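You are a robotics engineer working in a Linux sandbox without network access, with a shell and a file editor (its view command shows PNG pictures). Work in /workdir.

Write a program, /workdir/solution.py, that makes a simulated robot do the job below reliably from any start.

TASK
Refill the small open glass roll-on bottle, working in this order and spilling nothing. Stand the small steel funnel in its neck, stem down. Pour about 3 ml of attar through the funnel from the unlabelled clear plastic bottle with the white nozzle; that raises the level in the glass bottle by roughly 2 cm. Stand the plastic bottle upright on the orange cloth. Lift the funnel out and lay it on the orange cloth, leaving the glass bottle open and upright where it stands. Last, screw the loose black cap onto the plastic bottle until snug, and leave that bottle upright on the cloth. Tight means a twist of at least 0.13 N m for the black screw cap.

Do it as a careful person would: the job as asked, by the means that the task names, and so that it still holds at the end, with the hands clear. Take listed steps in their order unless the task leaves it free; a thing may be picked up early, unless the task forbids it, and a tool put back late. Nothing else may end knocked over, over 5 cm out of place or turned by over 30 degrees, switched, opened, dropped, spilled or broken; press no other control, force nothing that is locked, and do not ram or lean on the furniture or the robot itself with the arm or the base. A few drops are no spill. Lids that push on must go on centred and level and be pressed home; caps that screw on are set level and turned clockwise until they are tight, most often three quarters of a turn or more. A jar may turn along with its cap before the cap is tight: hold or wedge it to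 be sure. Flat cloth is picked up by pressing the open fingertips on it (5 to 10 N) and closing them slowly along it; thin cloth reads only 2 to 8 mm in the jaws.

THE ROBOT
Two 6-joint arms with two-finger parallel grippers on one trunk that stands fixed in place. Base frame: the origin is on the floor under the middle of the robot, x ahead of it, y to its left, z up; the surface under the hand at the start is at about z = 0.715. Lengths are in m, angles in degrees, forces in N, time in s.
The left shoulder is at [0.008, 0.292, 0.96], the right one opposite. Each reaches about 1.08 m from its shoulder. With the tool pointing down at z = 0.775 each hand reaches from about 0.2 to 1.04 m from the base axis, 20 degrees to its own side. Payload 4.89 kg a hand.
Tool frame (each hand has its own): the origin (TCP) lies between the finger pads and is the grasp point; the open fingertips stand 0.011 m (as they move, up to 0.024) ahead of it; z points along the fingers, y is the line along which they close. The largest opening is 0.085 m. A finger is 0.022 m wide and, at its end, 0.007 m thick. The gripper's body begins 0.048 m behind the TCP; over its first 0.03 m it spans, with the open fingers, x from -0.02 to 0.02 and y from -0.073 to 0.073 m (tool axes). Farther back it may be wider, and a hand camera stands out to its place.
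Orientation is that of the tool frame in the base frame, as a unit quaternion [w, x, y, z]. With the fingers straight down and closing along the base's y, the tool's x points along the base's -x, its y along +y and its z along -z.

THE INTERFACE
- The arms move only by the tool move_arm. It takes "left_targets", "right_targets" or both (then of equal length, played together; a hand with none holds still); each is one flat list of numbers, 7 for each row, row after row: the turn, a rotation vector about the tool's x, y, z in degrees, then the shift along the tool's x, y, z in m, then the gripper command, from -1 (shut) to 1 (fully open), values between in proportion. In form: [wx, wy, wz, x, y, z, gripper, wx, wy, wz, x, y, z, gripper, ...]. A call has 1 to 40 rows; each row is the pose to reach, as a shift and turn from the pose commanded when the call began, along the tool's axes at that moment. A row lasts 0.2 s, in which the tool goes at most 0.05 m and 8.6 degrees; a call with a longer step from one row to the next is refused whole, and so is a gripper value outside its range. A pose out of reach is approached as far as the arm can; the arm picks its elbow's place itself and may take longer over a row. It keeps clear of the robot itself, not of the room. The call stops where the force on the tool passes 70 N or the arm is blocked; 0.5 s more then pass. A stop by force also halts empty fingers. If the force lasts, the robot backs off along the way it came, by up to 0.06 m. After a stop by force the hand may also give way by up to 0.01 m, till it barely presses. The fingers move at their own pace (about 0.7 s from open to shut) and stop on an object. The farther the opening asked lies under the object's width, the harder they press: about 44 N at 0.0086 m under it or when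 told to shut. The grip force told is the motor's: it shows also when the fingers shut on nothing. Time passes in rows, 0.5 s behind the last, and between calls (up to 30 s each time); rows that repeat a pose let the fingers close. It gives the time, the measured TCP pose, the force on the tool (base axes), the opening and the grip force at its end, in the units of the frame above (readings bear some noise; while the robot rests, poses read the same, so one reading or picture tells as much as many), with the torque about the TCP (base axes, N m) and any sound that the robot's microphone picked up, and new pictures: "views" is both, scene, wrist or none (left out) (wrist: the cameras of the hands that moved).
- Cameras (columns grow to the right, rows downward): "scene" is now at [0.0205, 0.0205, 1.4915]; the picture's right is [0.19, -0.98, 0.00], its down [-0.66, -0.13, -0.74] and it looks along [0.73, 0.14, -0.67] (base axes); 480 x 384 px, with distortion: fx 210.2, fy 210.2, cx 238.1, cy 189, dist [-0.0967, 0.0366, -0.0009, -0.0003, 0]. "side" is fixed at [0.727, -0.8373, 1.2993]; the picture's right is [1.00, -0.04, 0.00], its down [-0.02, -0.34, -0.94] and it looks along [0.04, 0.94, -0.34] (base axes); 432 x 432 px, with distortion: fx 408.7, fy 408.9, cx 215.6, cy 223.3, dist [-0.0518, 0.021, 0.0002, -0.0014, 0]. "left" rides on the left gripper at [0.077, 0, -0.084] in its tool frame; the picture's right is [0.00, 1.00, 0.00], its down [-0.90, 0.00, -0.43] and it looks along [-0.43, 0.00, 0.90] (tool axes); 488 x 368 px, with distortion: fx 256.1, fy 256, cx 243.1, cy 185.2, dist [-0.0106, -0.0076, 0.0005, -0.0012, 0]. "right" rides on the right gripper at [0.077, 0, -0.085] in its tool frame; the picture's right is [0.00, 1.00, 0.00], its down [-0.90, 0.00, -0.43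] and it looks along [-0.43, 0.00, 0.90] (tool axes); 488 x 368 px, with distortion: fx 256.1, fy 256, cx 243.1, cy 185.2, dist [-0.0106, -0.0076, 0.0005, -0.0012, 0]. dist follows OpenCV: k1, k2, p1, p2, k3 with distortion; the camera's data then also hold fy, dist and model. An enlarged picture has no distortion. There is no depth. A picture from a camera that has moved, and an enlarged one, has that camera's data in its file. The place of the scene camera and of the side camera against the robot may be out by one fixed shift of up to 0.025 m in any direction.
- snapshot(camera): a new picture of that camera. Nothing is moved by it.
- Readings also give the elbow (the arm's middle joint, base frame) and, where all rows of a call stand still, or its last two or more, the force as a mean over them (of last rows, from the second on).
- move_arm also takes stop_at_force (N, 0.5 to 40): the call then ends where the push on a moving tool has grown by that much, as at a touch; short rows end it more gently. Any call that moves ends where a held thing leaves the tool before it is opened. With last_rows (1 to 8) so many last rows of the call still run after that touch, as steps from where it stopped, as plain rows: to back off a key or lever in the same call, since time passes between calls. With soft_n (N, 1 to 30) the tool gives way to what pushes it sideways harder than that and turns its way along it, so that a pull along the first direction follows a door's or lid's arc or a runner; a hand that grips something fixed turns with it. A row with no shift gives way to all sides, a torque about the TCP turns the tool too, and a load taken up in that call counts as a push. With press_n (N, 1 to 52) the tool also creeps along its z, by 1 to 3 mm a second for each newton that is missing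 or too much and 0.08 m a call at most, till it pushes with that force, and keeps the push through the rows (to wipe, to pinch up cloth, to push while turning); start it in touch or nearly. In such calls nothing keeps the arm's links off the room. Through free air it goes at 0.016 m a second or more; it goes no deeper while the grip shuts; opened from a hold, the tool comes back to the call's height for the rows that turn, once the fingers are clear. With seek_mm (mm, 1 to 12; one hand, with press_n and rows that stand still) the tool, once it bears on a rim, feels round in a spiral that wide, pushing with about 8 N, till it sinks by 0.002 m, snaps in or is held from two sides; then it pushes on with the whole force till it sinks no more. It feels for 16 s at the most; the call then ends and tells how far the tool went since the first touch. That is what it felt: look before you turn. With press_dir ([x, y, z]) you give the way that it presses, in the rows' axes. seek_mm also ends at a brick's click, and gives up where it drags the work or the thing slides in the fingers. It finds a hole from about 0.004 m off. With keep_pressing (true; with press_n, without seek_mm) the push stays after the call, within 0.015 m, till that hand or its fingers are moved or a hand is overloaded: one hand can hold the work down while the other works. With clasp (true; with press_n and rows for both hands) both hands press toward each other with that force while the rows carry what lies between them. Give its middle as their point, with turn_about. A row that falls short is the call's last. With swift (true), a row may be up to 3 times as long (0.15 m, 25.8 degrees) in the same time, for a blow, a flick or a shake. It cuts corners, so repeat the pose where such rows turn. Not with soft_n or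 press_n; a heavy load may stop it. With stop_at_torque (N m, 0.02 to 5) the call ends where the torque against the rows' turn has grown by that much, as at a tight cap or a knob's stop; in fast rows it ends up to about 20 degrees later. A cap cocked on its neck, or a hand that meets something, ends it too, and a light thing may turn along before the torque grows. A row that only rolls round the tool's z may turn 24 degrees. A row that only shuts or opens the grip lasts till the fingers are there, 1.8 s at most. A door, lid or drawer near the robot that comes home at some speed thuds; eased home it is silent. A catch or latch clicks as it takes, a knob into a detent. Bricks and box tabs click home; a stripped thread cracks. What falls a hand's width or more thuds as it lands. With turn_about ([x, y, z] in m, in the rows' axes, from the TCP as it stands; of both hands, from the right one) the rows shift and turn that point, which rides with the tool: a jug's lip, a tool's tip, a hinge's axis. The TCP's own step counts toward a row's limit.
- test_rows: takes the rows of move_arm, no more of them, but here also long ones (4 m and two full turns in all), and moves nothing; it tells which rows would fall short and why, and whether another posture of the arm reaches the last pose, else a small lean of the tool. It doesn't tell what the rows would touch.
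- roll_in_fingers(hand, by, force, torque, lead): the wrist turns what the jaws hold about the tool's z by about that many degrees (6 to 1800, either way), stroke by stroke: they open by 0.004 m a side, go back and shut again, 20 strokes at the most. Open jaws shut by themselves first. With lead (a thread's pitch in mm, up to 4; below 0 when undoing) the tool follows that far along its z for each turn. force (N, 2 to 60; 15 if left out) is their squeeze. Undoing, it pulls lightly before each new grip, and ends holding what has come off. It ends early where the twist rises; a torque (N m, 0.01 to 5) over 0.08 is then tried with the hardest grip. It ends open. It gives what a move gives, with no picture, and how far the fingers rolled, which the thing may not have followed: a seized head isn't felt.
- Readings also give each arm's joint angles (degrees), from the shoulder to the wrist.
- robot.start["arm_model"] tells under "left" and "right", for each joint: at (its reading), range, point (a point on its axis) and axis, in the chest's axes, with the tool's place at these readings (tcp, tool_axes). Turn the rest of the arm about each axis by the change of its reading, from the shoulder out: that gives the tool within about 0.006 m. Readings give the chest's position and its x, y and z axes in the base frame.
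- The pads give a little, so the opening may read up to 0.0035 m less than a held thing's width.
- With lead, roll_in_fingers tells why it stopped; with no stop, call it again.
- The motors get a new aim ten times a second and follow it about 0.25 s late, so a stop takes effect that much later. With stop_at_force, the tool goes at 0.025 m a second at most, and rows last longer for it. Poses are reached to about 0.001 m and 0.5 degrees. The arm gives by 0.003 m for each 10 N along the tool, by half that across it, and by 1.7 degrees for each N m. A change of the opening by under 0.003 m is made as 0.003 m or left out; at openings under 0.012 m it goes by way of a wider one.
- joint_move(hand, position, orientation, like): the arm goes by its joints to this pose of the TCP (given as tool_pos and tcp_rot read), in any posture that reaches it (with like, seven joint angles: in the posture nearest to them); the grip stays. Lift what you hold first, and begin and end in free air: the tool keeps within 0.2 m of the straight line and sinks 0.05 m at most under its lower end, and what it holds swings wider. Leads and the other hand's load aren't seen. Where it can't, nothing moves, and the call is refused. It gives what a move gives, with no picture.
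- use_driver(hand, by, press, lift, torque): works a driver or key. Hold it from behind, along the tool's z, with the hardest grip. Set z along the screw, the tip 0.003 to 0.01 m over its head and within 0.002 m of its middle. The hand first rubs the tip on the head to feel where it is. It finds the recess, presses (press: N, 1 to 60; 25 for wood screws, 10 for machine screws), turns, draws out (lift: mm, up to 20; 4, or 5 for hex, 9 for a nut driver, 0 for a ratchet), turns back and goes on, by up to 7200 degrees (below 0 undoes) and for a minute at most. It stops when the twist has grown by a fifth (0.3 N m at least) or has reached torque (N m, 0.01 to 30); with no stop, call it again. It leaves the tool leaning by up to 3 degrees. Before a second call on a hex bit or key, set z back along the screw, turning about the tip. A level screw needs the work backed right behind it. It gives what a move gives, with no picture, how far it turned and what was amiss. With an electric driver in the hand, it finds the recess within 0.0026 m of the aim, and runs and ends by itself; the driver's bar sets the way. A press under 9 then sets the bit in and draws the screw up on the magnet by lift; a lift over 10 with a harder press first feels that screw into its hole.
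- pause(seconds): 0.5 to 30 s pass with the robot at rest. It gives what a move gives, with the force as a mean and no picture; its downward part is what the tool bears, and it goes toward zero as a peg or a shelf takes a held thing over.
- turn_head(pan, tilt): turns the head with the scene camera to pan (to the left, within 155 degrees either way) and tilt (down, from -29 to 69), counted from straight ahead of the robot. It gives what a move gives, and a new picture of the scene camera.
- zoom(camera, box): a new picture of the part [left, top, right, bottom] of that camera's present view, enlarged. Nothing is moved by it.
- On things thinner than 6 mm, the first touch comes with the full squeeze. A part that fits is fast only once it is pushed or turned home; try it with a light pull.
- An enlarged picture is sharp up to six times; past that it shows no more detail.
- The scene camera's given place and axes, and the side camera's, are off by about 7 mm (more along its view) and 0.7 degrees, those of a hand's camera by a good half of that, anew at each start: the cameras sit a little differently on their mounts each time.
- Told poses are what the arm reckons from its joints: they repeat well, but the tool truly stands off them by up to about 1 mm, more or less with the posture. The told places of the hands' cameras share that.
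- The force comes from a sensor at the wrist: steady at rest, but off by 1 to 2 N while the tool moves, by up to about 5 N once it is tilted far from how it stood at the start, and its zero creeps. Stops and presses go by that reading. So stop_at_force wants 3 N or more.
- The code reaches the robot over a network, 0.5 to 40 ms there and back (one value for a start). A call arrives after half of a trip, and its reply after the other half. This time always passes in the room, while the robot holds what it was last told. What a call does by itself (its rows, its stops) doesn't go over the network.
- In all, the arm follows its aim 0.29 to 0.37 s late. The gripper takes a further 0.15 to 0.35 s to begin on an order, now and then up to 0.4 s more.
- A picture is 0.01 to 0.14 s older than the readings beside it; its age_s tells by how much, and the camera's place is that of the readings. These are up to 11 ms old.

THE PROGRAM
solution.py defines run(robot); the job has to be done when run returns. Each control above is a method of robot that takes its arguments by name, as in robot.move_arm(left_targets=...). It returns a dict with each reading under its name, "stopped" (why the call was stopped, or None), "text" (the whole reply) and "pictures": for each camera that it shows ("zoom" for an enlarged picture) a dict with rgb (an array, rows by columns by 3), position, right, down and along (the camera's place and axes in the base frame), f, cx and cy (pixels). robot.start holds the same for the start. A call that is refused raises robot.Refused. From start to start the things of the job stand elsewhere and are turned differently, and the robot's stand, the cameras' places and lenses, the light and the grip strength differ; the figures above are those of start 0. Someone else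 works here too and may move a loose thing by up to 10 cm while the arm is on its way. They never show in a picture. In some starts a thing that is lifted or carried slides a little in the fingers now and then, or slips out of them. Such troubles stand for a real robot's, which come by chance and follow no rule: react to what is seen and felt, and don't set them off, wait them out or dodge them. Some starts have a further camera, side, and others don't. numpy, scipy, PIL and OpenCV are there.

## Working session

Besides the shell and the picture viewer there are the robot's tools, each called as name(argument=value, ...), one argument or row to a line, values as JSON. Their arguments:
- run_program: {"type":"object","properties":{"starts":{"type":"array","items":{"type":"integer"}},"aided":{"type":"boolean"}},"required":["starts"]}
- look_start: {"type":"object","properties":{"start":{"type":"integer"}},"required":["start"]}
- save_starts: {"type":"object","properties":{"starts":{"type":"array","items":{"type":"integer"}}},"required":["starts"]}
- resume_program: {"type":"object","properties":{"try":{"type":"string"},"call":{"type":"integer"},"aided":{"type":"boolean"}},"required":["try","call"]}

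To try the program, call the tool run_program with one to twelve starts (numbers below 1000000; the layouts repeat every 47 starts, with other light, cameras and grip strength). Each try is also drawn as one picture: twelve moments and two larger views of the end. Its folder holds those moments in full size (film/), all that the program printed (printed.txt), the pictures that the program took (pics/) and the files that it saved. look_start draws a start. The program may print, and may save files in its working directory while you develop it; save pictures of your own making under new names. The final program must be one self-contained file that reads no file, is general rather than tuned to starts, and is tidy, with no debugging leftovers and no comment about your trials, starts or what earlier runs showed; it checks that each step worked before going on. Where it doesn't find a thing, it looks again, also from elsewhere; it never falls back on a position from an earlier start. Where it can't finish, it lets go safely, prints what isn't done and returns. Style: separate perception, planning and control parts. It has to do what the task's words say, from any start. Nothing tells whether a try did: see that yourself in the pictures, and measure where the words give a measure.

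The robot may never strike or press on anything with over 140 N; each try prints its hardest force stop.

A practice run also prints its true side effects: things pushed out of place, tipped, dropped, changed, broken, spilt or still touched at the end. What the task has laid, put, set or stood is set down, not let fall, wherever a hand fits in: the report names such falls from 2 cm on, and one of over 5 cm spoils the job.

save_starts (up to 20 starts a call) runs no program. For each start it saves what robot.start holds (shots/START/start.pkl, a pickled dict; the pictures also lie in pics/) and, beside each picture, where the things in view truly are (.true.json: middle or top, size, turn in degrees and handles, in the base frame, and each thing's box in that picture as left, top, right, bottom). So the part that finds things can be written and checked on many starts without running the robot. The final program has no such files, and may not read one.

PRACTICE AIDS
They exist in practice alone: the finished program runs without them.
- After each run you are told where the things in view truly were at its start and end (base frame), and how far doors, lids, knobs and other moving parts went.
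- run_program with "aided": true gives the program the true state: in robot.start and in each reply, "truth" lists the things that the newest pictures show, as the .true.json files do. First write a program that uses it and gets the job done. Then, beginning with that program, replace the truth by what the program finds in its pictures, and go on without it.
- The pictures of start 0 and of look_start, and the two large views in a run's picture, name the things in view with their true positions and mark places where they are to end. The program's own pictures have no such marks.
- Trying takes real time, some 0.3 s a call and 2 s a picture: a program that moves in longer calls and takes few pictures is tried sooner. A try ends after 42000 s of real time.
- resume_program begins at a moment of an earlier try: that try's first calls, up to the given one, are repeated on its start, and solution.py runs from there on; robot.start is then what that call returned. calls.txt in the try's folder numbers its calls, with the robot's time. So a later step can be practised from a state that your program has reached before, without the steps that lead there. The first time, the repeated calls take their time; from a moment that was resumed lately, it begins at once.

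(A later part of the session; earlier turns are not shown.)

```bash
cd /workdir; cat src/b2_shapes.py
```

```text
# ======================================================================================
# Perception: finding round things by their outlines
# ======================================================================================

class Shape:
    """A solid of revolution: its profile and the circles that show on it, as (radius, height) in mm."""

    def __init__(self, name, profile, circles, redness, sure, wobble, rests):
        """Redness weighs edges in the red layer, and a score of sure tells the thing.

        It stands upright within wobble degrees, and can also rest at the other tilts given.
        """
        self.name, self.redness, self.sure, self.wobble, self.rests = name, redness, sure, wobble, rests
        profile, circles = np.array(profile) / 1000, np.array(circles) / 1000
        self.radius, self.height = profile.max(0)
        walls = []
        for low, high in zip(profile, profile[1:]):
            count = round(norm(high - low) / 0.002)
            slope = (high[0] - low[0]) / max(high[1] - low[1], 1e-4)
            walls += [(*(low + (high - low) * (k + 0.5) / count), slope) for k in range(count)]
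        self.walls = np.array(walls)
        self.rings = np.array([(r, h, angle) for r, h in circles
                               for angle in np.linspace(0, 2 * math.pi, 8 + int(r / 0.0006), endpoint=False)])
        self.discs = np.vstack([profile, self.walls[:, :2]])
        around = np.linspace(0, 2 * math.pi, 16, endpoint=False)
        self.surface = np.array([(r * math.cos(a), r * math.sin(a), h)
                                 for r, h in np.vstack([profile, self.walls[1::3, :2]]) for a in around])

    def outline(self, pose, eye):
        """Points on the edges that are seen from the eye, and the edges' directions there."""
        eye = pose.local(eye)
        r, h, slope = self.walls.T
        cosine = (r + slope * (eye[2] - h)) / (math.hypot(eye[0], eye[1]) + 1e-9)
        r, h, slope, cosine = (np.tile(v[np.abs(cosine) < 0.97], 2) for v in (r, h, slope, cosine))
        angle = math.atan2(eye[1], eye[0]) + np.repeat([1, -1], len(r) // 2) * np.arccos(cosine)
        ring_r, ring_h, ring_angle = self.rings.T
        points = np.vstack([np.column_stack([r * np.cos(angle), r * np.sin(angle), h]),
                            np.column_stack([ring_r * np.cos(ring_angle), ring_r * np.sin(ring_angle), ring_h])])
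        ways = np.vstack([np.column_stack([slope * np.cos(angle), slope * np.sin(angle), np.ones_like(h)]),
                          np.column_stack([-np.sin(ring_angle), np.cos(ring_angle), 0 * ring_h])])
        seen = ~self.hides(points, eye, -0.0004)
        return pose.at(points[seen]), ways[seen] @ pose.R.T

    def hides(self, points, eye, margin):
        """Which points lie behind the thing; all is given in its own axes."""
        part = (self.discs[:, 1] - points[:, 2:]) / (eye[2] - points[:, 2:] + 1e-9)
        cut = points[:, None, :2] + part[..., None] * (eye[:2] - points[:, None, :2])
        return ((part > 1e-4) & (part < 1) & (np.linalg.norm(cut, axis=2) < self.discs[:, 0] + margin)).any(1)

    def distance(self, points):
        """How far points in its own axes are from the thing; next to nothing inside it."""
        beside = np.maximum(np.hypot(points[:, :1], points[:, 1:2]) - self.discs[:, 0], 0)
        return np.hypot(beside, points[:, 2:] - self.discs[:, 1]).min(1)

    def rested(self, R, place):
        """The pose, turned by R, with its middle over the place and its lowest point on it."""
        lowest = (self.surface @ R[2]).min()
        return Pose(place - flat(R[:, 2]) * self.height / 2 - lowest * UP, R)


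GLASS = Shape("glass bottle", [(9, 0), (9, 51), (6.9, 55.3), (6.9, 66)],
              [(8.6, 0), (6.5, 66), (4.9, 66)], 0.1, 0.19, 0.1, ())
FUNNEL = Shape("funnel", [(3.5, 0), (3.5, 15.7), (19.2, 36), (20, 40)],
               [(3.5, 0), (19.9, 40)], 0.5, 0.27, 1.5, (68, 180))
PLASTIC = Shape("plastic bottle", [(22.4, 0), (22.4, 68), (20.5, 71.5), (11.5, 75), (11.5, 78), (11, 79), (11, 89),
                                   (10, 90), (10, 93.4), (3.6, 93.4), (2.5, 102.5)],
                [(22.3, 0), (11.3, 77.3), (9.9, 93.4), (2.5, 102.5)], 0.2, 0.18, 0.2, (90,))
CAP = Shape("cap", [(12.85, 0), (12.85, 25.7)], [(12.6, 0), (12.4, 25.7)], 1.0, 0.36, 0.2, (90,))
SHAPES = (CAP, PLASTIC, GLASS, FUNNEL)
GLASS_BORE = 0.0072
FUNNEL_SEAT = 0.049
CAP_SEAT = 0.084
# What can sit on what, and how high over its foot.
MOUNTS = {FUNNEL: (GLASS, FUNNEL_SEAT), CAP: (PLASTIC, CAP_SEAT)}


@functools.lru_cache(80)
def edge_field(view, redness, grain):
    """How clearly, and which way, edges run at each pixel (as doubled angles), with a layer of ones.

    Blue less a share of red is nearly even over the cloth's pattern, so clear things show in it.
    """
    layers = view.rgb @ np.array([[-0.2, 1], [0, 0], [1, 0]], np.float32)
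    gx, gy = gradients(layers, max(0.8, 0.6 * grain))
    power = gx ** 2 + gy ** 2
    weights = (np.array([1, redness]) / (6 * np.median(power[::5, ::5], (0, 1)) + 1e-3)).astype(np.float32)
    field = np.dstack([(gx ** 2 - gy ** 2) @ weights, 2 * gx * gy @ weights]) / (power @ weights + 1)[..., None]
    return np.dstack([blur(field, grain), np.ones(power.shape[:2], np.float32)])


def out_of_sight(points, eye, hands, things):
    """Which points the hands (pose and opening) or the things (shape to pose) hide from the eye."""
    hidden = np.zeros(len(points), bool)
    for pose, opening in hands:
        start, end = pose.local(points)[:, None], pose.local(eye)
        low, high = hand_boxes(opening)[:, :-1] if norm(end) < 0.125 else hand_boxes(opening)
        a, b = (low - start) / (end - start + 1e-9), (high - start) / (end - start + 1e-9)
        hidden |= (np.maximum(np.minimum(a, b).max(2), 0) < np.minimum(np.maximum(a, b).min(2), 1)).any(1)
    for shape, pose in things.items():
        hidden |= shape.hides(pose.local(points), pose.local(eye), 0.001)
    return hidden


def without(things, *shapes):
    return {shape: pose for shape, pose in things.items() if shape not in shapes}


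def moved(pose, pivot, step):
    """The pose after a step: a shift, then a small turn about the pivot."""
    return pose.turned(spin(step[3:]), pivot).shifted(step[:3])


class Outline:
    """A thing's outline in some views, ready to be tried at many poses near the given one.

    Each point counts for the length of edge that it has to itself in the picture.
    """

    def __init__(self, shape, pose, views, tolerance, things):
        self.pivot = pose.along(shape.height / 2)
        self.parts, self.whole, self.shown = [], 1e-9, 1e-9
        for view in views:
            size = view.pixel_size(self.pivot)
            if not view.shows(self.pivot, -0.07 / size):
                continue
            points, ways = shape.outline(pose, view.camera.p)
            pixels = view.project(points)
            along = view.project(points + 0.001 * ways) - pixels
            lengths = 1 / np.maximum(1 - cdist(pixels, pixels) * size / 0.0035, 0).sum(1)
            seen = ~out_of_sight(points, view.camera.p, view.hands, without(things, shape))
            self.whole = max(self.whole, lengths.sum())
            points, along, lengths = points[seen], along[seen], lengths[seen]
            if len(points) < 4:
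                continue
            self.shown += lengths @ view.shows(points)
            doubled = 2 * np.arctan2(along[:, 1], along[:, 0])
            lens = view.K @ view.camera.R.T
            motions = np.vstack([np.broadcast_to(np.eye(3)[:, None], (3, *points.shape)),
                                 np.cross(np.eye(3)[:, None], points - self.pivot)]) @ lens.T
            grain = 2 ** (round(2 * math.log2(max(tolerance / size, 0.7))) / 2)
            normals = -lengths[:, None] * np.column_stack([np.cos(doubled), np.sin(doubled), 0 * doubled])
            arrays = (points - view.camera.p) @ lens.T, motions.reshape(6, -1), normals.ravel(), lengths
            self.parts.append((edge_field(view, shape.redness, grain), *(v.astype(np.float32) for v in arrays)))

    def scores(self, steps):
        """For each step, how well the pictures' edges bear the outline out: 0 by chance, 1 at best."""
        total, seen = np.zeros((2, len(steps)))
        for field, points, motions, normals, lengths in self.parts:
            v = points + (steps.astype(np.float32) @ motions).reshape(len(steps), -1, 3)
            found = sample(field, v[..., :2] / np.maximum(v[..., 2:], 1e-3))
            total += found.reshape(len(steps), -1) @ normals
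            seen += found[..., 2] @ lengths
        return total / (seen + 0.3 * self.whole)


def freedoms(shape, pose, shifts, turns, about):
    """Steps of one standard deviation: shifts in m, and turns in degrees about a point."""
    arm = pose.along(shape.height / 2) - about
    return np.array([np.append(v, np.zeros(3)) for v in shifts]
                    + [np.append(cross(w, arm), w) for w in np.radians(turns)])


def fit(shape, pose, views, free, things):
    """The pose, within the freedoms, that the pictures bear out best, and its score."""
    random = np.random.default_rng(0)
    pivot, sizes = pose.along(shape.height / 2), np.array([1, 1, 1] + [shape.height / 3] * 3)
    mean, spread = np.zeros(len(free)), np.eye(len(free))
    tolerance, shown = 0.003, []
    for count in [1000] * 2 + [300] * 8:
        reach = np.sqrt(np.diag(free.T @ spread @ free)) * sizes
        tolerance = max(0.0003, min(0.8 * tolerance, 0.4 * np.sort(reach)[-2]))
        outline = Outline(shape, moved(pose, pivot, mean @ free), views, tolerance, things)
        shown.append(outline.shown)
        tries = random.multivariate_normal(np.zeros(len(free)), spread, count)
        tries[0] = 0
        merit = outline.scores(tries @ free) - 0.003 * ((mean + tries) ** 2).sum(1)
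        best = tries[np.argsort(-merit)[:24]]
        weights = 0.88 ** np.arange(24)
        spread = 0.15 * spread + 1.2 * np.cov(best.T, aweights=weights)
        mean = mean + weights @ best / weights.sum()
    pose = moved(pose, pivot, mean @ free)
    return pose, support(shape, pose, views, things) * min(1.0, shown[-1] / shown[0])


def support(shape, pose, views, things):
    return Outline(shape, pose, views, 0.0006, things).scores(np.zeros((1, 6)))[0]


def in_sight(shape, pose, views, things):
    """Whether enough of a thing at this pose would show to fit it."""
    outline = Outline(shape, pose, views, 0.0006, things)
    return outline.shown > 0.45 * max(outline.whole, 1.0)


def likelier(near, far):
    """Of a fit near the expected pose and a wider one, the first unless the second is clearly better."""
    return far if far[1] > 1.1 * near[1] + 0.01 else near


def credible(shape, pose, score, expected):
    """Whether a fit shows the thing; less proof will do where it is just as expected."""
    middle = shape.height / 2
    return score > shape.sure * np.interp(norm(pose.along(middle) - expected.along(middle)), (0.0015, 0.004), (0.6, 0.85))


def leaning(azimuth, tilt):
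    return turn(UP, azimuth) @ turn((0, 1, 0), tilt)


def fit_resting(shape, pose, views, things, shift, lean=0.0):
    """Fit a thing that rests on something, and may be off by about that shift and lean."""
    turns = [max(shape.wobble, lean) * v for v in across(pose.z)]
    if 45 < pose.tilt < 135:
        turns = [(0, 0, 3000 * shift), unit(cross(pose.z, UP))]
    free = freedoms(shape, pose, np.diag([shift, shift, 0.0007]), turns, pose.along(shape.height / 2))
    return fit(shape, pose, views, free, things)


def refit_resting(shape, pose, views, things):
    doubts = (0.0012, 0.0), (0.0012, 2.0), (0.005, 0.0)
    return functools.reduce(likelier, (fit_resting(shape, pose, views, things, *doubt) for doubt in doubts))


def fit_held(shape, pose, tool, views, things):
    """Fit a thing in the fingers, where it may have slid, or swung between the pads."""
    x, y, z = tool.R.T

    def within(slide, pivot):
        turns = [pivot * y, (0.5 + shape.wobble) * cross(y, pose.z)]
        free = freedoms(shape, pose, [slide * x, 0.0008 * y, slide * z], turns, tool.p)
        seen, score = fit(shape, pose, views, free, things)
        return seen, score / (1 + (norm(seen.at(pose.local(tool.p)) - tool.p) / 0.015) ** 4)

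    return functools.reduce(likelier, (within(0.0012, 0.8), within(0.003, 3.0), within(0.006, 8.0)))


def find(shape, places, views, things, tilts):
    """The best pose of a thing that rests near one of the places with one of the tilts, and its score."""
    cell = plane_grid(np.array([0.001, 0.001, 0.0]), (0.024, 0.024), 0.002).reshape(-1, 3)
    turns = [leaning(azimuth, tilt) for tilt in tilts for azimuth in (range(0, 360, 15) if 0 < tilt < 180 else [0])]
    peaks = []
    for place, R in itertools.product(places, turns):
        pose = shape.rested(R, place)
        scores = Outline(shape, pose, views, 0.001, things).scores(np.hstack([cell, 0 * cell]))
        peaks.append((scores.max(), pose.shifted(cell[scores.argmax()])))
    peaks.sort(key=lambda peak: -peak[0])
    return max((fit_resting(shape, pose, views, things, 0.002) for _, pose in peaks[:3]),
               key=lambda found: found[1], default=(None, 0.0))


def displacement(view, shape, pose, point, things):
    """How far across the line of sight a point of a thing shows from where it is taken to be."""
    ray = unit(point - view.camera.p)
    aside = unit(cross(ray, pose.z))
    free = freedoms(shape, pose, [0.0013 * aside, 0.0008 * cross(ray, aside)], [max(0.5, 0.6 * shape.wobble) * ray], point)
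    seen, score = fit(shape, pose, [view], free, things)
    return (seen.at(pose.local(point)) - point) * (score > 0.6 * shape.sure)


def foot_error(views, shape, pose, things):
    """The level shift that has a thing's foot just where each view shows it to the left or right."""
    sides = np.array([unit(cross(pose.p - view.camera.p, UP)) for view in views])
    seen = [side @ displacement(view, shape, pose, pose.p, things) for side, view in zip(sides, views)]
    return np.linalg.solve(sides.T @ sides + 0.05 * np.eye(3), sides.T @ seen)


def pale_spots(views, middle, half):
    """Places just over the cloth that nearly all views show paler than cloth: something lies there."""
    grid = plane_grid(middle + 0.006 * UP, half, 0.004)
    votes, seen = np.zeros((2, *grid.shape[:2]))
    for view in views:
        if view.orange.any():
            pale = blur(view.rgb[..., 2] - 0.2 * view.rgb[..., 0], 1.5) / np.median(view.rgb[view.orange, 0])
            votes += sample((pale > np.median(pale[view.orange]) + 0.15).astype(np.float32), view.project(grid))
            seen += view.shows(grid)
    return grid[votes > 0.85 * np.maximum(seen, 2)]


def mounted(things, shape):
    base, seat = MOUNTS[shape]
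    return shape in things and base in things and norm(things[shape].p - things[base].along(seat)) < 0.015


def find_all(views, middle, half, known, carried):
    """The things that rest on the cloth or on each other, and points on whatever else lies there."""
    found = dict(carried)
    cells = plane_grid(middle + (0.01, 0.01, 0), half, 0.046).reshape(-1, 3)

    def settle(shape, pose, score):
        if score >= shape.sure:
            found[shape] = pose

    def wanted():
        return [shape for shape in SHAPES if shape not in found]

    for shape in wanted():
        if shape in known:
            settle(shape, *refit_resting(shape, known[shape], views, found))
    for shape in wanted():
        settle(shape, *find(shape, cells, views, found, (0,)))
    for shape in wanted():
        base, seat = MOUNTS.get(shape, (None, 0.0))
        if base in found:
            settle(shape, *fit_resting(shape, found[base] * Pose(seat * UP), views, found, 0.002))
    for shape in wanted():
        settle(shape, *find(shape, cells, views, found, shape.rests))
    things = {shape: refit_resting(shape, pose, views, found)[0] for shape, pose in without(found, *carried).items()}
    litter = pale_spots(views, middle, np.array(half) - 0.015)
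    for shape, pose in things.items():
        litter = litter[cdist(litter[:, :2], pose.at(shape.surface)[:, :2]).min(1) > 0.012]
    return things, np.vstack([litter, litter + 0.008 * UP])


def attar_level(view, glass, low, high):
    """The height of the attar's still surface between two bounds, and how clearly its edge shows."""
    levels, around = np.arange(low, high, 0.0002), np.linspace(0, 2 * math.pi, 48, endpoint=False)
    ring = np.column_stack([np.cos(around), np.sin(around), 0 * around])
    points = (glass.p + levels[:, None] * glass.z)[:, None] + GLASS_BORE * ring
    pixels = view.project(points)
    along = view.project(points + 0.001 * np.cross(UP, ring)) - pixels
    lengths, doubled = np.linalg.norm(along, axis=2), 2 * np.arctan2(along[..., 1], along[..., 0])
    found = sample(edge_field(view, 0.2, round(0.0002 / view.pixel_size(glass.p), 1)), pixels)
    scores = -(lengths * (found[..., 0] * np.cos(doubled) + found[..., 1] * np.sin(doubled))).sum(1) / lengths.sum(1)
    top = np.flatnonzero(scores >= min(0.8 * scores.max(), scores.max()))[-1]
    best = np.argmax(np.where(np.abs(levels - levels[top]) < 0.001, scores, -1))
    return levels[best], scores[best]
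```

```bash
cd /workdir; cat src/c2_planner.py src/d_control.py
```

```text
# ======================================================================================
# Planning: grasps, places, lookouts and routes
# ======================================================================================

# How a thing is held: its width, the opening asked, how far out on the pads its axis lies,
# and the heights, pitches and rolls to choose from, the best first.
Grip = namedtuple("Grip", "shape width squeeze depth heights pitches rolls")
FUNNEL_GRIP = Grip(FUNNEL, 0.040, 0.034, 0.011, (0.039,), (45, 35, 55, 25, 68), (0, 180))
POURING_GRIP = Grip(PLASTIC, 0.045, 0.038, 0.007, (0.046, 0.058), (80, 72, 88), (180,))
STEADYING_GRIP = Grip(PLASTIC, 0.045, 0.037, 0.013, (0.058,), (88, 80), (180,))
SHIFTING_GRIP = Grip(PLASTIC, 0.045, 0.038, 0.007, (0.058,), (45, 30, 60, 80, 100), (0, 180))
CAP_GRIP = Grip(CAP, 0.026, 0.017, 0.012, (0.019, 0.025), (15, 25, 5, 35, 45), (0, 180))
CAP_SHIFTING_GRIP = CAP_GRIP._replace(pitches=(25, 15, 45, 5, 35, 55, 65))
PLAY = 0.022
SPINS = range(0, 360, 15)
HOPELESS = -1000
LEAST_CLEARANCE, TRAVEL_CLEARANCE = 0.004, 0.018

# A move to a pose, the pose from which the open hand comes or to which it leaves, and the merit in mm of clearance.
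Move = namedtuple("Move", "merit limb pose away")
Pour = namedtuple("Pour", "merit azimuth way postures")
Capping = namedtuple("Capping", "merit holder swing")


def best(options):
    return max((option for option in options if option), key=lambda option: option.merit, default=None)


def park_pose(hand, flipped):
    if flipped:
        return Pose([0.7, 0.36 * side_of(hand), 1.14], tool_axes(-15 * side_of(hand), 80, 180))
    return Pose([0.56, 0.36 * side_of(hand), 1.18], tool_axes(0, 10))


def looking(limb, eye, target, roll):
    """The tool's pose that has the camera at the eye and the target in the picture, clear of the fingers."""
    ray = unit(target - eye)
    right = unit(cross(UP, ray))
    R = turn(ray, roll) @ turn(right, -15) @ np.column_stack([right, cross(ray, right), ray])
    return Pose(eye, R) * limb.seat.inv()


def pouring_pose(in_hand, mouth, azimuth, way, tilt):
    """The tool's pose as the bottle is rolled over, one way or the other, with its nozzle coming over the mouth."""
    ahead = in_hand.R[2]
    upright = turn(UP, azimuth - azimuth_of(ahead))
    R = turn(heading(azimuth), way * tilt) @ upright
    back, above = np.interp(tilt, (0, 75), (0.075, 0)), np.interp(tilt, (0, 75, 90, 105), (0.055, 0.045, 0.021, 0.014))
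    tip = mouth + above * UP + (back + 0.002) * way * heading(azimuth + 90)
    return Pose(tip - PLASTIC.height * R[:, 2], R) * in_hand.inv()


class Planner:
    """Plans in a scene: the cloth's flat top, the things that rest there, and points on small things lying about."""

    def __init__(self, middle, half, things, litter):
        self.middle, self.half, self.things, self.litter = middle, half, things, litter
        self.obstacles = np.vstack([litter] + [pose.at(shape.surface) for shape, pose in things.items()])

    def supposing(self, things):
        return Planner(self.middle, self.half, things, self.litter)

    def headroom(self, points):
        """Height over the cloth, with a margin for taller things on the table far to either side."""
        beyond = (np.abs(points[:, 1] - self.middle[1]) > self.half[1] + 0.24) & (points[:, 0] > self.middle[0] - 0.1)
        return points[:, 2] - self.middle[2] - 0.1 * beyond

    def clearance(self, postures, rivals=(), enough=-1.0, floor=0.0):
        """The least gap to the things, the other arm and a floor over the cloth; it gives up once under enough."""
        gap = 0.1
        for posture in postures:
            low = min(self.headroom(posture.hull).min(), (self.headroom(posture.centres) - posture.radii).min()) - floor
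            gap = min(gap, 3 * low, posture.distance(self.obstacles), *(posture.gap_to(rival) for rival in rivals))
            if gap < enough:
                break
        return gap

    def merit(self, postures, rivals=()):
        if not postures or not all(posture.easy() for posture in postures):
            return None
        gap = self.clearance(postures, rivals, LEAST_CLEARANCE)
        if gap < LEAST_CLEARANCE:
            return None
        return 1000 * min(gap, 0.016) - max(posture.strain() for posture in postures)

    def move(self, limb, pose, bonus=0.0, rivals=()):
        """How the open hand best comes to a pose, or leaves it."""
        postures = limb.through([pose, pose.raised(0.025)])
        there = self.merit(postures, rivals)
        options = []
        for rise in (0.5, 1.5, 0.0) if there is not None else ():
            away = pose.shifted(0.07 * unit(rise * UP - pose.z))
            merit = self.merit(limb.through(pose.line_to(away, 0.025)), rivals)
            if merit is not None:
                options.append(Move(min(merit, there) + bonus, limb, pose, away))
                if merit >= there:
                    break
        return best(options)

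    def grasps(self, grip, limbs):
        """All grasps of a thing, the best first, each with a label for its kind."""
        thing, around = self.things[grip.shape], self.supposing(without(self.things, grip.shape))
        options = []
        for limb, flipped, height, pitch, roll in itertools.product(limbs, (False, True), *grip[4:]):
            bonus = -(grip.pitches.index(pitch) + grip.heights.index(height) + 2 * grip.rolls.index(roll)
                      + 3 * (flipped != limb.flipped) + 3 * flipped)
            for azimuth in SPINS:
                R = tool_axes(azimuth, pitch, roll)
                move = around.move(limb.opened(grip.width + PLAY)._replace(flipped=flipped),
                                   thing * Pose(height * UP - grip.depth * R[:, 2], R), bonus)
                if move:
                    options.append(((limb.hand, flipped, height, pitch, roll), move))
        return sorted(options, key=lambda option: -option[1].merit)

    def grasp(self, grip, limbs, sequel):
        """The best grasp, with an eye on what sequel(planner, limb, in_hand) plans for the thing once it is held."""
        after, chosen, tried = self.supposing(without(self.things, grip.shape)), None, set()
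        for kind, move in self.grasps(grip, limbs):
            if chosen and move.merit + 16 <= chosen.merit:
                break
            if kind not in tried:
                tried.add(kind)
                plan = sequel(after, move.limb, move.pose.inv() * self.things[grip.shape])
                chosen = best([chosen, plan and move._replace(merit=move.merit + plan.merit)])
        return chosen

    def spots(self, count, toward):
        """Places well inside the cloth with room round them, the best first, each with a bonus."""
        grid = plane_grid(self.middle, np.array(self.half) - (0.064, 0.08), 0.01).reshape(-1, 3)
        room = cdist(grid[:, :2], self.obstacles[:, :2]).min(1, initial=0.2)
        bonus = 150 * (np.minimum(room, 0.07) - 0.07) - 40 * np.linalg.norm(grid - toward, axis=1)
        spots = []
        for k in np.argsort(-bonus):
            if room[k] > 0.036 and len(spots) < count and all(norm(grid[k] - spot) > 0.035 for spot, _ in spots):
                spots.append((grid[k], bonus[k]))
        return spots

    def setting(self, limb, in_hand, target, bonus=0.0):
        """The best way to bring a held thing to the target, turned any way about its own axis."""
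        return best(self.move(limb, target * Pose(np.zeros(3), turn(UP, azimuth)) * in_hand.inv(), bonus)
                    for azimuth in SPINS)

    def seating(self, limb, in_hand):
        glass = self.things[GLASS]
        return self.setting(limb, in_hand, Pose(glass.along(FUNNEL_SEAT), glass.R))

    def standings(self, limb, in_hand):
        """Ways to stand a held thing on the cloth, the best first."""
        moves = [self.setting(limb, in_hand, Pose(spot), bonus) for spot, bonus in self.spots(16, self.middle - (0.2, 0, 0))]
        return sorted(filter(None, moves), key=lambda move: -move.merit)

    def placing(self, moves, shape, in_hand, plans):
        """Of the ways to put a held thing down, the one that leaves the best chances to the plans that follow."""
        options = []
        for move in moves[:10]:
            after = self.supposing({**self.things, shape: move.pose * in_hand})
            sequels = [plan(after) for plan in plans]
            options.append(move._replace(merit=move.merit + sum(plan.merit if plan else HOPELESS for plan in sequels)))
            if best(options).merit > 22 + 10 * len(plans) - 2 * len(options):
                break
        return best(options)

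    def layings(self, limb, in_hand, count):
        """Ways to lay the held funnel on its side, or nearly so, with the fingers beside it; the best first."""
        level = turn(UP, 90 - azimuth_of(in_hand.R[1]))
        moves = [best(self.move(limb, FUNNEL.rested(leaning(azimuth, way * tilt) @ level, spot) * in_hand.inv(),
                                bonus + 0.3 * (tilt - 68))
                      for azimuth in range(0, 360, 20) for way in (1, -1) for tilt in (68, 60, 52))
                 for spot, bonus in self.spots(count, self.middle)]
        return sorted(filter(None, moves), key=lambda move: -move.merit)

    def pours(self, limb, in_hand):
        """Ways to pour into the funnel, the best first; the bottle had best lie on its own arm's side."""
        mouth, options = self.things[FUNNEL].along(FUNNEL.height), []
        for azimuth, way in itertools.product(range(-90, 91, 10), (1, -1)):
            postures = limb.opened(POURING_GRIP.width).through(
                pouring_pose(in_hand, mouth, azimuth, way, tilt) for tilt in (0, 25, 50, 75, 90, 105, 120, 135))
            merit = self.merit(postures)
            if merit is not None:
                options.append(Pour(merit + 2 * (way * side_of(limb.hand) - 1), azimuth, way, postures))
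        return sorted(options, key=lambda option: -option.merit)

    def capping(self, limb, in_hand, holders):
        """A grasp that holds the bottle, and the widest clockwise swing of the cap's hand that stays clear of it."""
        bottle = self.things[PLASTIC]
        free = self.supposing(without(self.things, PLASTIC))
        poses = [bottle * Pose(CAP_SEAT * UP, turn(UP, -azimuth)) * in_hand.inv() for azimuth in SPINS]
        postures = [limb.through([pose, pose.raised(0.035)]) for pose in poses]
        postures = [pair if free.merit(pair) is not None else None for pair in postures]
        options = []
        for holder in holders:
            rival = [holder.limb.opened(STEADYING_GRIP.width).at(holder.pose)]
            merits = [free.merit(pair, rival) for pair in postures]
            for first, count in itertools.product(range(len(poses)), (3, 4, 5, 6, 7)):
                run = [(first + k) % len(poses) for k in range(count)]
                if all(merits[k] is not None for k in run) and np.ptp([postures[k][0].q[5] for k in run]) < 200:
                    merit = min(holder.merit, *(merits[k] for k in run)) + 1.5 * (count - 7)
                    options.append(Capping(merit, holder, [poses[k] for k in run]))
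        return best(options)

    def holders(self, limb):
        return [move for _, move in self.supposing(without(self.things, CAP)).grasps(STEADYING_GRIP, [limb])[:10]]

    def cap_grasp(self, limbs):
        holders = {other(limb.hand): self.holders(limb) for limb in limbs}
        return self.grasp(CAP_GRIP, limbs, lambda planner, limb, in_hand: planner.capping(limb, in_hand, holders[limb.hand]))

    def cap_access(self, limbs):
        """A grasp of the cap for screwing it on or, as a poor second, for moving it to a better place."""
        return self.cap_grasp(limbs) or best(move._replace(merit=move.merit - 20)
                                             for _, move in self.grasps(CAP_SHIFTING_GRIP, limbs))

    def lookout(self, limb, points, rivals, things, elevations, apart_from=None):
        """A pose from which the camera sees the points past the things and the other hand in all its postures."""
        target, options = points.mean(0), []
        for azimuth, elevation, distance, roll in itertools.product(
                range(-120, 121, 15), elevations, (0.2, 0.25, 0.32), (0, 180, 90, -90)):
            eye = target - distance * heading(azimuth, -elevation)
            posture = limb.at(looking(limb, eye, target, roll))
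            if posture and posture.easy():
                apart = 90 if apart_from is None else abs(wrap(azimuth - apart_from))
                merit = (-posture.strain() - 30 * distance - 2 * elevations.index(elevation)
                         - 0.003 * (apart - 90) ** 2 - 2 * (abs(roll) == 90))
                options.append((merit, eye, posture))
        chosen = None
        for merit, eye, posture in sorted(options, key=lambda option: -option[0]):
            if chosen and merit <= chosen.merit:
                break
            if self.clearance([posture], rivals, 0.02) >= 0.02:
                hands = [(p.pose, p.limb.opening) for p in [posture, *rivals[-3:]]]
                hidden = out_of_sight(points, eye, hands, things).mean()
                backed = out_of_sight(eye + 1.6 * (points - eye), eye, (), things).mean()
                chosen = best([chosen, Move(merit - 30 * hidden - 12 * backed, limb, posture.pose, None)])
        return chosen

    def ramps(self, posture, rivals, floor):
        """Straight ways up, or up and back, from a posture into open air, each with a cost."""
        least = min(0.003, self.clearance([posture], rivals) - 0.0015)
        back = unit(flat(posture.limb.arm.base - posture.pose.p))
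        ways = [(0.0, [posture])] * bool(self.clearance([posture], rivals, floor=floor) >= TRAVEL_CLEARANCE)
        for slant in (0.0, 0.7, 2.5):
            postures, tightest = [posture], 0.01
            for count in range(1, 25):
                step = posture.limb.at(posture.pose.shifted(0.01 * count * unit(UP + slant * back)))
                if not step or np.abs(step.q - postures[-1].q).max() > 30:
                    break
                postures, tightest = postures + [step], min(tightest, self.clearance([step], rivals))
                if tightest < least:
                    break
                if count % 3 == 0 and self.clearance([step], rivals, floor=floor) >= TRAVEL_CLEARANCE:
                    ways.append((0.01 * count + 0.04 * slant + 40 * (0.01 - tightest), postures))
        return ways

    def route(self, start, goal, rivals, floor=0.0):
        """Poses from a posture to a goal: those out into open air and across above the floor, and those in again."""
        end = start.limb.at(goal)
        if end is None or self.clearance([end], rivals) < 0.001:
            return None
        pairs = itertools.product(self.ramps(start, rivals, floor), self.ramps(end, rivals, floor))
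        for (_, rise), (_, fall) in sorted(pairs, key=lambda pair: pair[0][0] + pair[1][0])[:150]:
            middle = sweep(rise[-1], fall[-1])
            if self.clearance(middle, rivals, TRAVEL_CLEARANCE, floor) >= TRAVEL_CLEARANCE:
                return [[posture.pose for posture in part] for part in (rise[2::2] + middle, fall[:-1:2][::-1])]
        return None


def sweep(start, end):
    """Postures from one to another as the joints turn evenly, easing in and out."""
    def between(parts):
        return [Posture(start.limb, start.q + part * (end.q - start.q)) for part in parts]

    rough = [posture.pose for posture in between(np.linspace(0, 1, 9))]
    pace = max(max(norm(a.p - b.p) / 0.03, a.angle_to(b) / 6.5) for a, b in zip(rough, rough[1:]))
    count = math.ceil(8 * pace * math.pi / 2) + 1
    return between((1 - np.cos(np.arange(1, count + 1) * math.pi / count)) / 2)


# ======================================================================================
# Control
# ======================================================================================

def reconciled(aim, reached):
    """The aim, drawn toward the pose that was reached: a little within the arm's scatter, fully beyond it."""
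    error = reached.inv() * aim
    shift, angle = (v * min(0.8, scatter / (norm(v) + 1e-9)) for v, scatter in ((error.p, 0.0006), (error.rotvec(), 0.005)))
    return reached * Pose(shift, spin(angle))


class Rig:
    """The robot's calls in terms of poses, and its latest readings."""

    def __init__(self, robot):
        self.robot, self.reading, self.lenses = robot, dict(robot.start), robot.start["pictures"]
        self.arms = {hand: Arm(robot.start, hand) for hand in HANDS}
        self.seats = {hand: self.pose(hand).inv() * told_camera(self.lenses[hand]) for hand in HANDS}
        self.fixes = {camera: Pose(np.zeros(3)) for camera in self.lenses}
        self.asked = {hand: FULL_OPENING for hand in HANDS}
        self.aims = {hand: self.pose(hand) for hand in HANDS}

    def call(self, control, **arguments):
        try:
            reply = getattr(self.robot, control)(**arguments)
        except self.robot.Refused as refusal:
            raise Trouble(f"{control} was refused: {refusal}") from refusal
        self.reading.update(reply)
        return reply

    def pose(self, hand):
        w, *xyz = self.reading[hand + "_tcp_rot"]
        return Pose(self.reading[hand + "_tool_pos"], Rotation.from_quat([*xyz, w]).as_matrix())

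    def joints(self, hand):
        return np.delete(self.reading[hand + "_joint angles"], 2)

    def opening(self, hand):
        return self.reading[hand + "_opening"]

    def force(self, hand):
        return np.array(self.reading[hand + "_wrist_force"])

    def twist(self, hand, axis):
        """The torque on a hand about the z axis of a pose."""
        return (self.reading[hand + "_moment"] + cross(self.pose(hand).p - axis.p, self.force(hand))) @ axis.z

    def seat(self, hand):
        return self.seats[hand] * self.fixes[hand]

    def wait(self, seconds):
        self.call("pause", seconds=seconds)

    def play(self, hand, steps, **options):
        """Play poses that are counted from the tool's present aim. Gives the reason if the call was stopped."""
        grip = 2 * self.asked[hand] / FULL_OPENING - 1
        rows = [float(v) for step in steps for v in (*np.degrees(step.rotvec()), *step.p, grip)]
        stopped = self.call("move_arm", **{hand + "_targets": rows}, **options)["stopped"]
        self.aims[hand] = self.pose(hand) if stopped else reconciled(self.aims[hand] * steps[-1], self.pose(hand))
        return stopped

    def grip(self, hand, opening):
        if opening != self.asked[hand]:
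            self.asked[hand] = opening
            self.play(hand, [Pose(np.zeros(3))] * 4)

    def follow(self, hand, poses):
        """Move through the poses in free air, and make sure that the hand got there."""
        while poses:
            here = self.aims[hand]
            part = list(itertools.takewhile(lambda pose: here.angle_to(pose) < 150, poses[:39]))
            poses = poses[len(part):]
            stopped = self.play(hand, [here.inv() * pose for pose in part + part[-1:]])
            if stopped:
                raise Trouble(f"the {hand} hand was stopped: {stopped}")
            if norm(self.pose(hand).p - part[-1].p) > 0.01 or self.pose(hand).angle_to(part[-1]) > 3:
                raise Trouble(f"the {hand} hand fell short of its aim")

    def glide(self, hand, goal, step=0.012):
        self.follow(hand, self.aims[hand].line_to(goal, step, 4.0))

    def feel(self, hand, shift, force):
        """Move slowly until something is touched. Gives whether it was."""
        steps = Pose(np.zeros(3)).line_to(Pose(shift @ self.pose(hand).R), max(0.0008, norm(shift) / 39))
        return bool(self.play(hand, steps, stop_at_force=force))

    def flip(self, hand, pose, flipped):
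        """Go by the joints to a pose, with the wrist on the given side."""
        *xyz, w = Rotation.from_matrix(pose.R).as_quat().tolist()
        like = np.insert(self.arms[hand].solve(pose, flipped), 2, 0.0).tolist()
        self.call("joint_move", hand=hand, position=pose.p.tolist(), orientation=[w, *xyz], like=like)
        self.aims[hand] = reconciled(pose, self.pose(hand))
        if (self.joints(hand)[4] < 0) != flipped:
            raise Trouble(f"the {hand} wrist did not turn over")

    def enlarged(self, camera, corner, size):
        box = [int(round(v)) for v in (*corner, *(corner + size))]
        picture = self.call("zoom", camera=camera, box=box)["pictures"]["zoom"]
        hands = [(self.pose(hand), round(self.opening(hand), 3)) for hand in HANDS]
        return View(picture, camera, self.fixes[camera], hands)

    def overview(self):
        return self.enlarged("scene", np.zeros(2), np.array(self.lenses["scene"]["rgb"].shape[1::-1]))

    def views(self, hand, points, least_zoom=1.0):
        """Pictures from a hand's camera, enlarged as far as they can be while they cover the points."""
        lens = self.lenses[hand]
        size = np.array(lens["rgb"].shape[1::-1])
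        local = (self.pose(hand) * self.seat(hand)).local(points)
        pixels = np.clip(lens["f"] * local[:, :2] / np.maximum(local[:, 2:], 0.02) + (lens["cx"], lens["cy"]), 0, size)
        low, span = pixels.min(0), np.ptp(pixels, axis=0)
        tile = size * np.clip((span / size).max(), 1 / 6, 1 / least_zoom)
        counts = np.maximum(np.ceil(span / tile - 0.2), 1).astype(int)
        middles = [low + span * (np.array(index) + 0.5) / counts for index in np.ndindex(*counts)]
        return [self.enlarged(hand, np.clip(middle - tile / 2, 0, size - tile), tile) for middle in middles]
```

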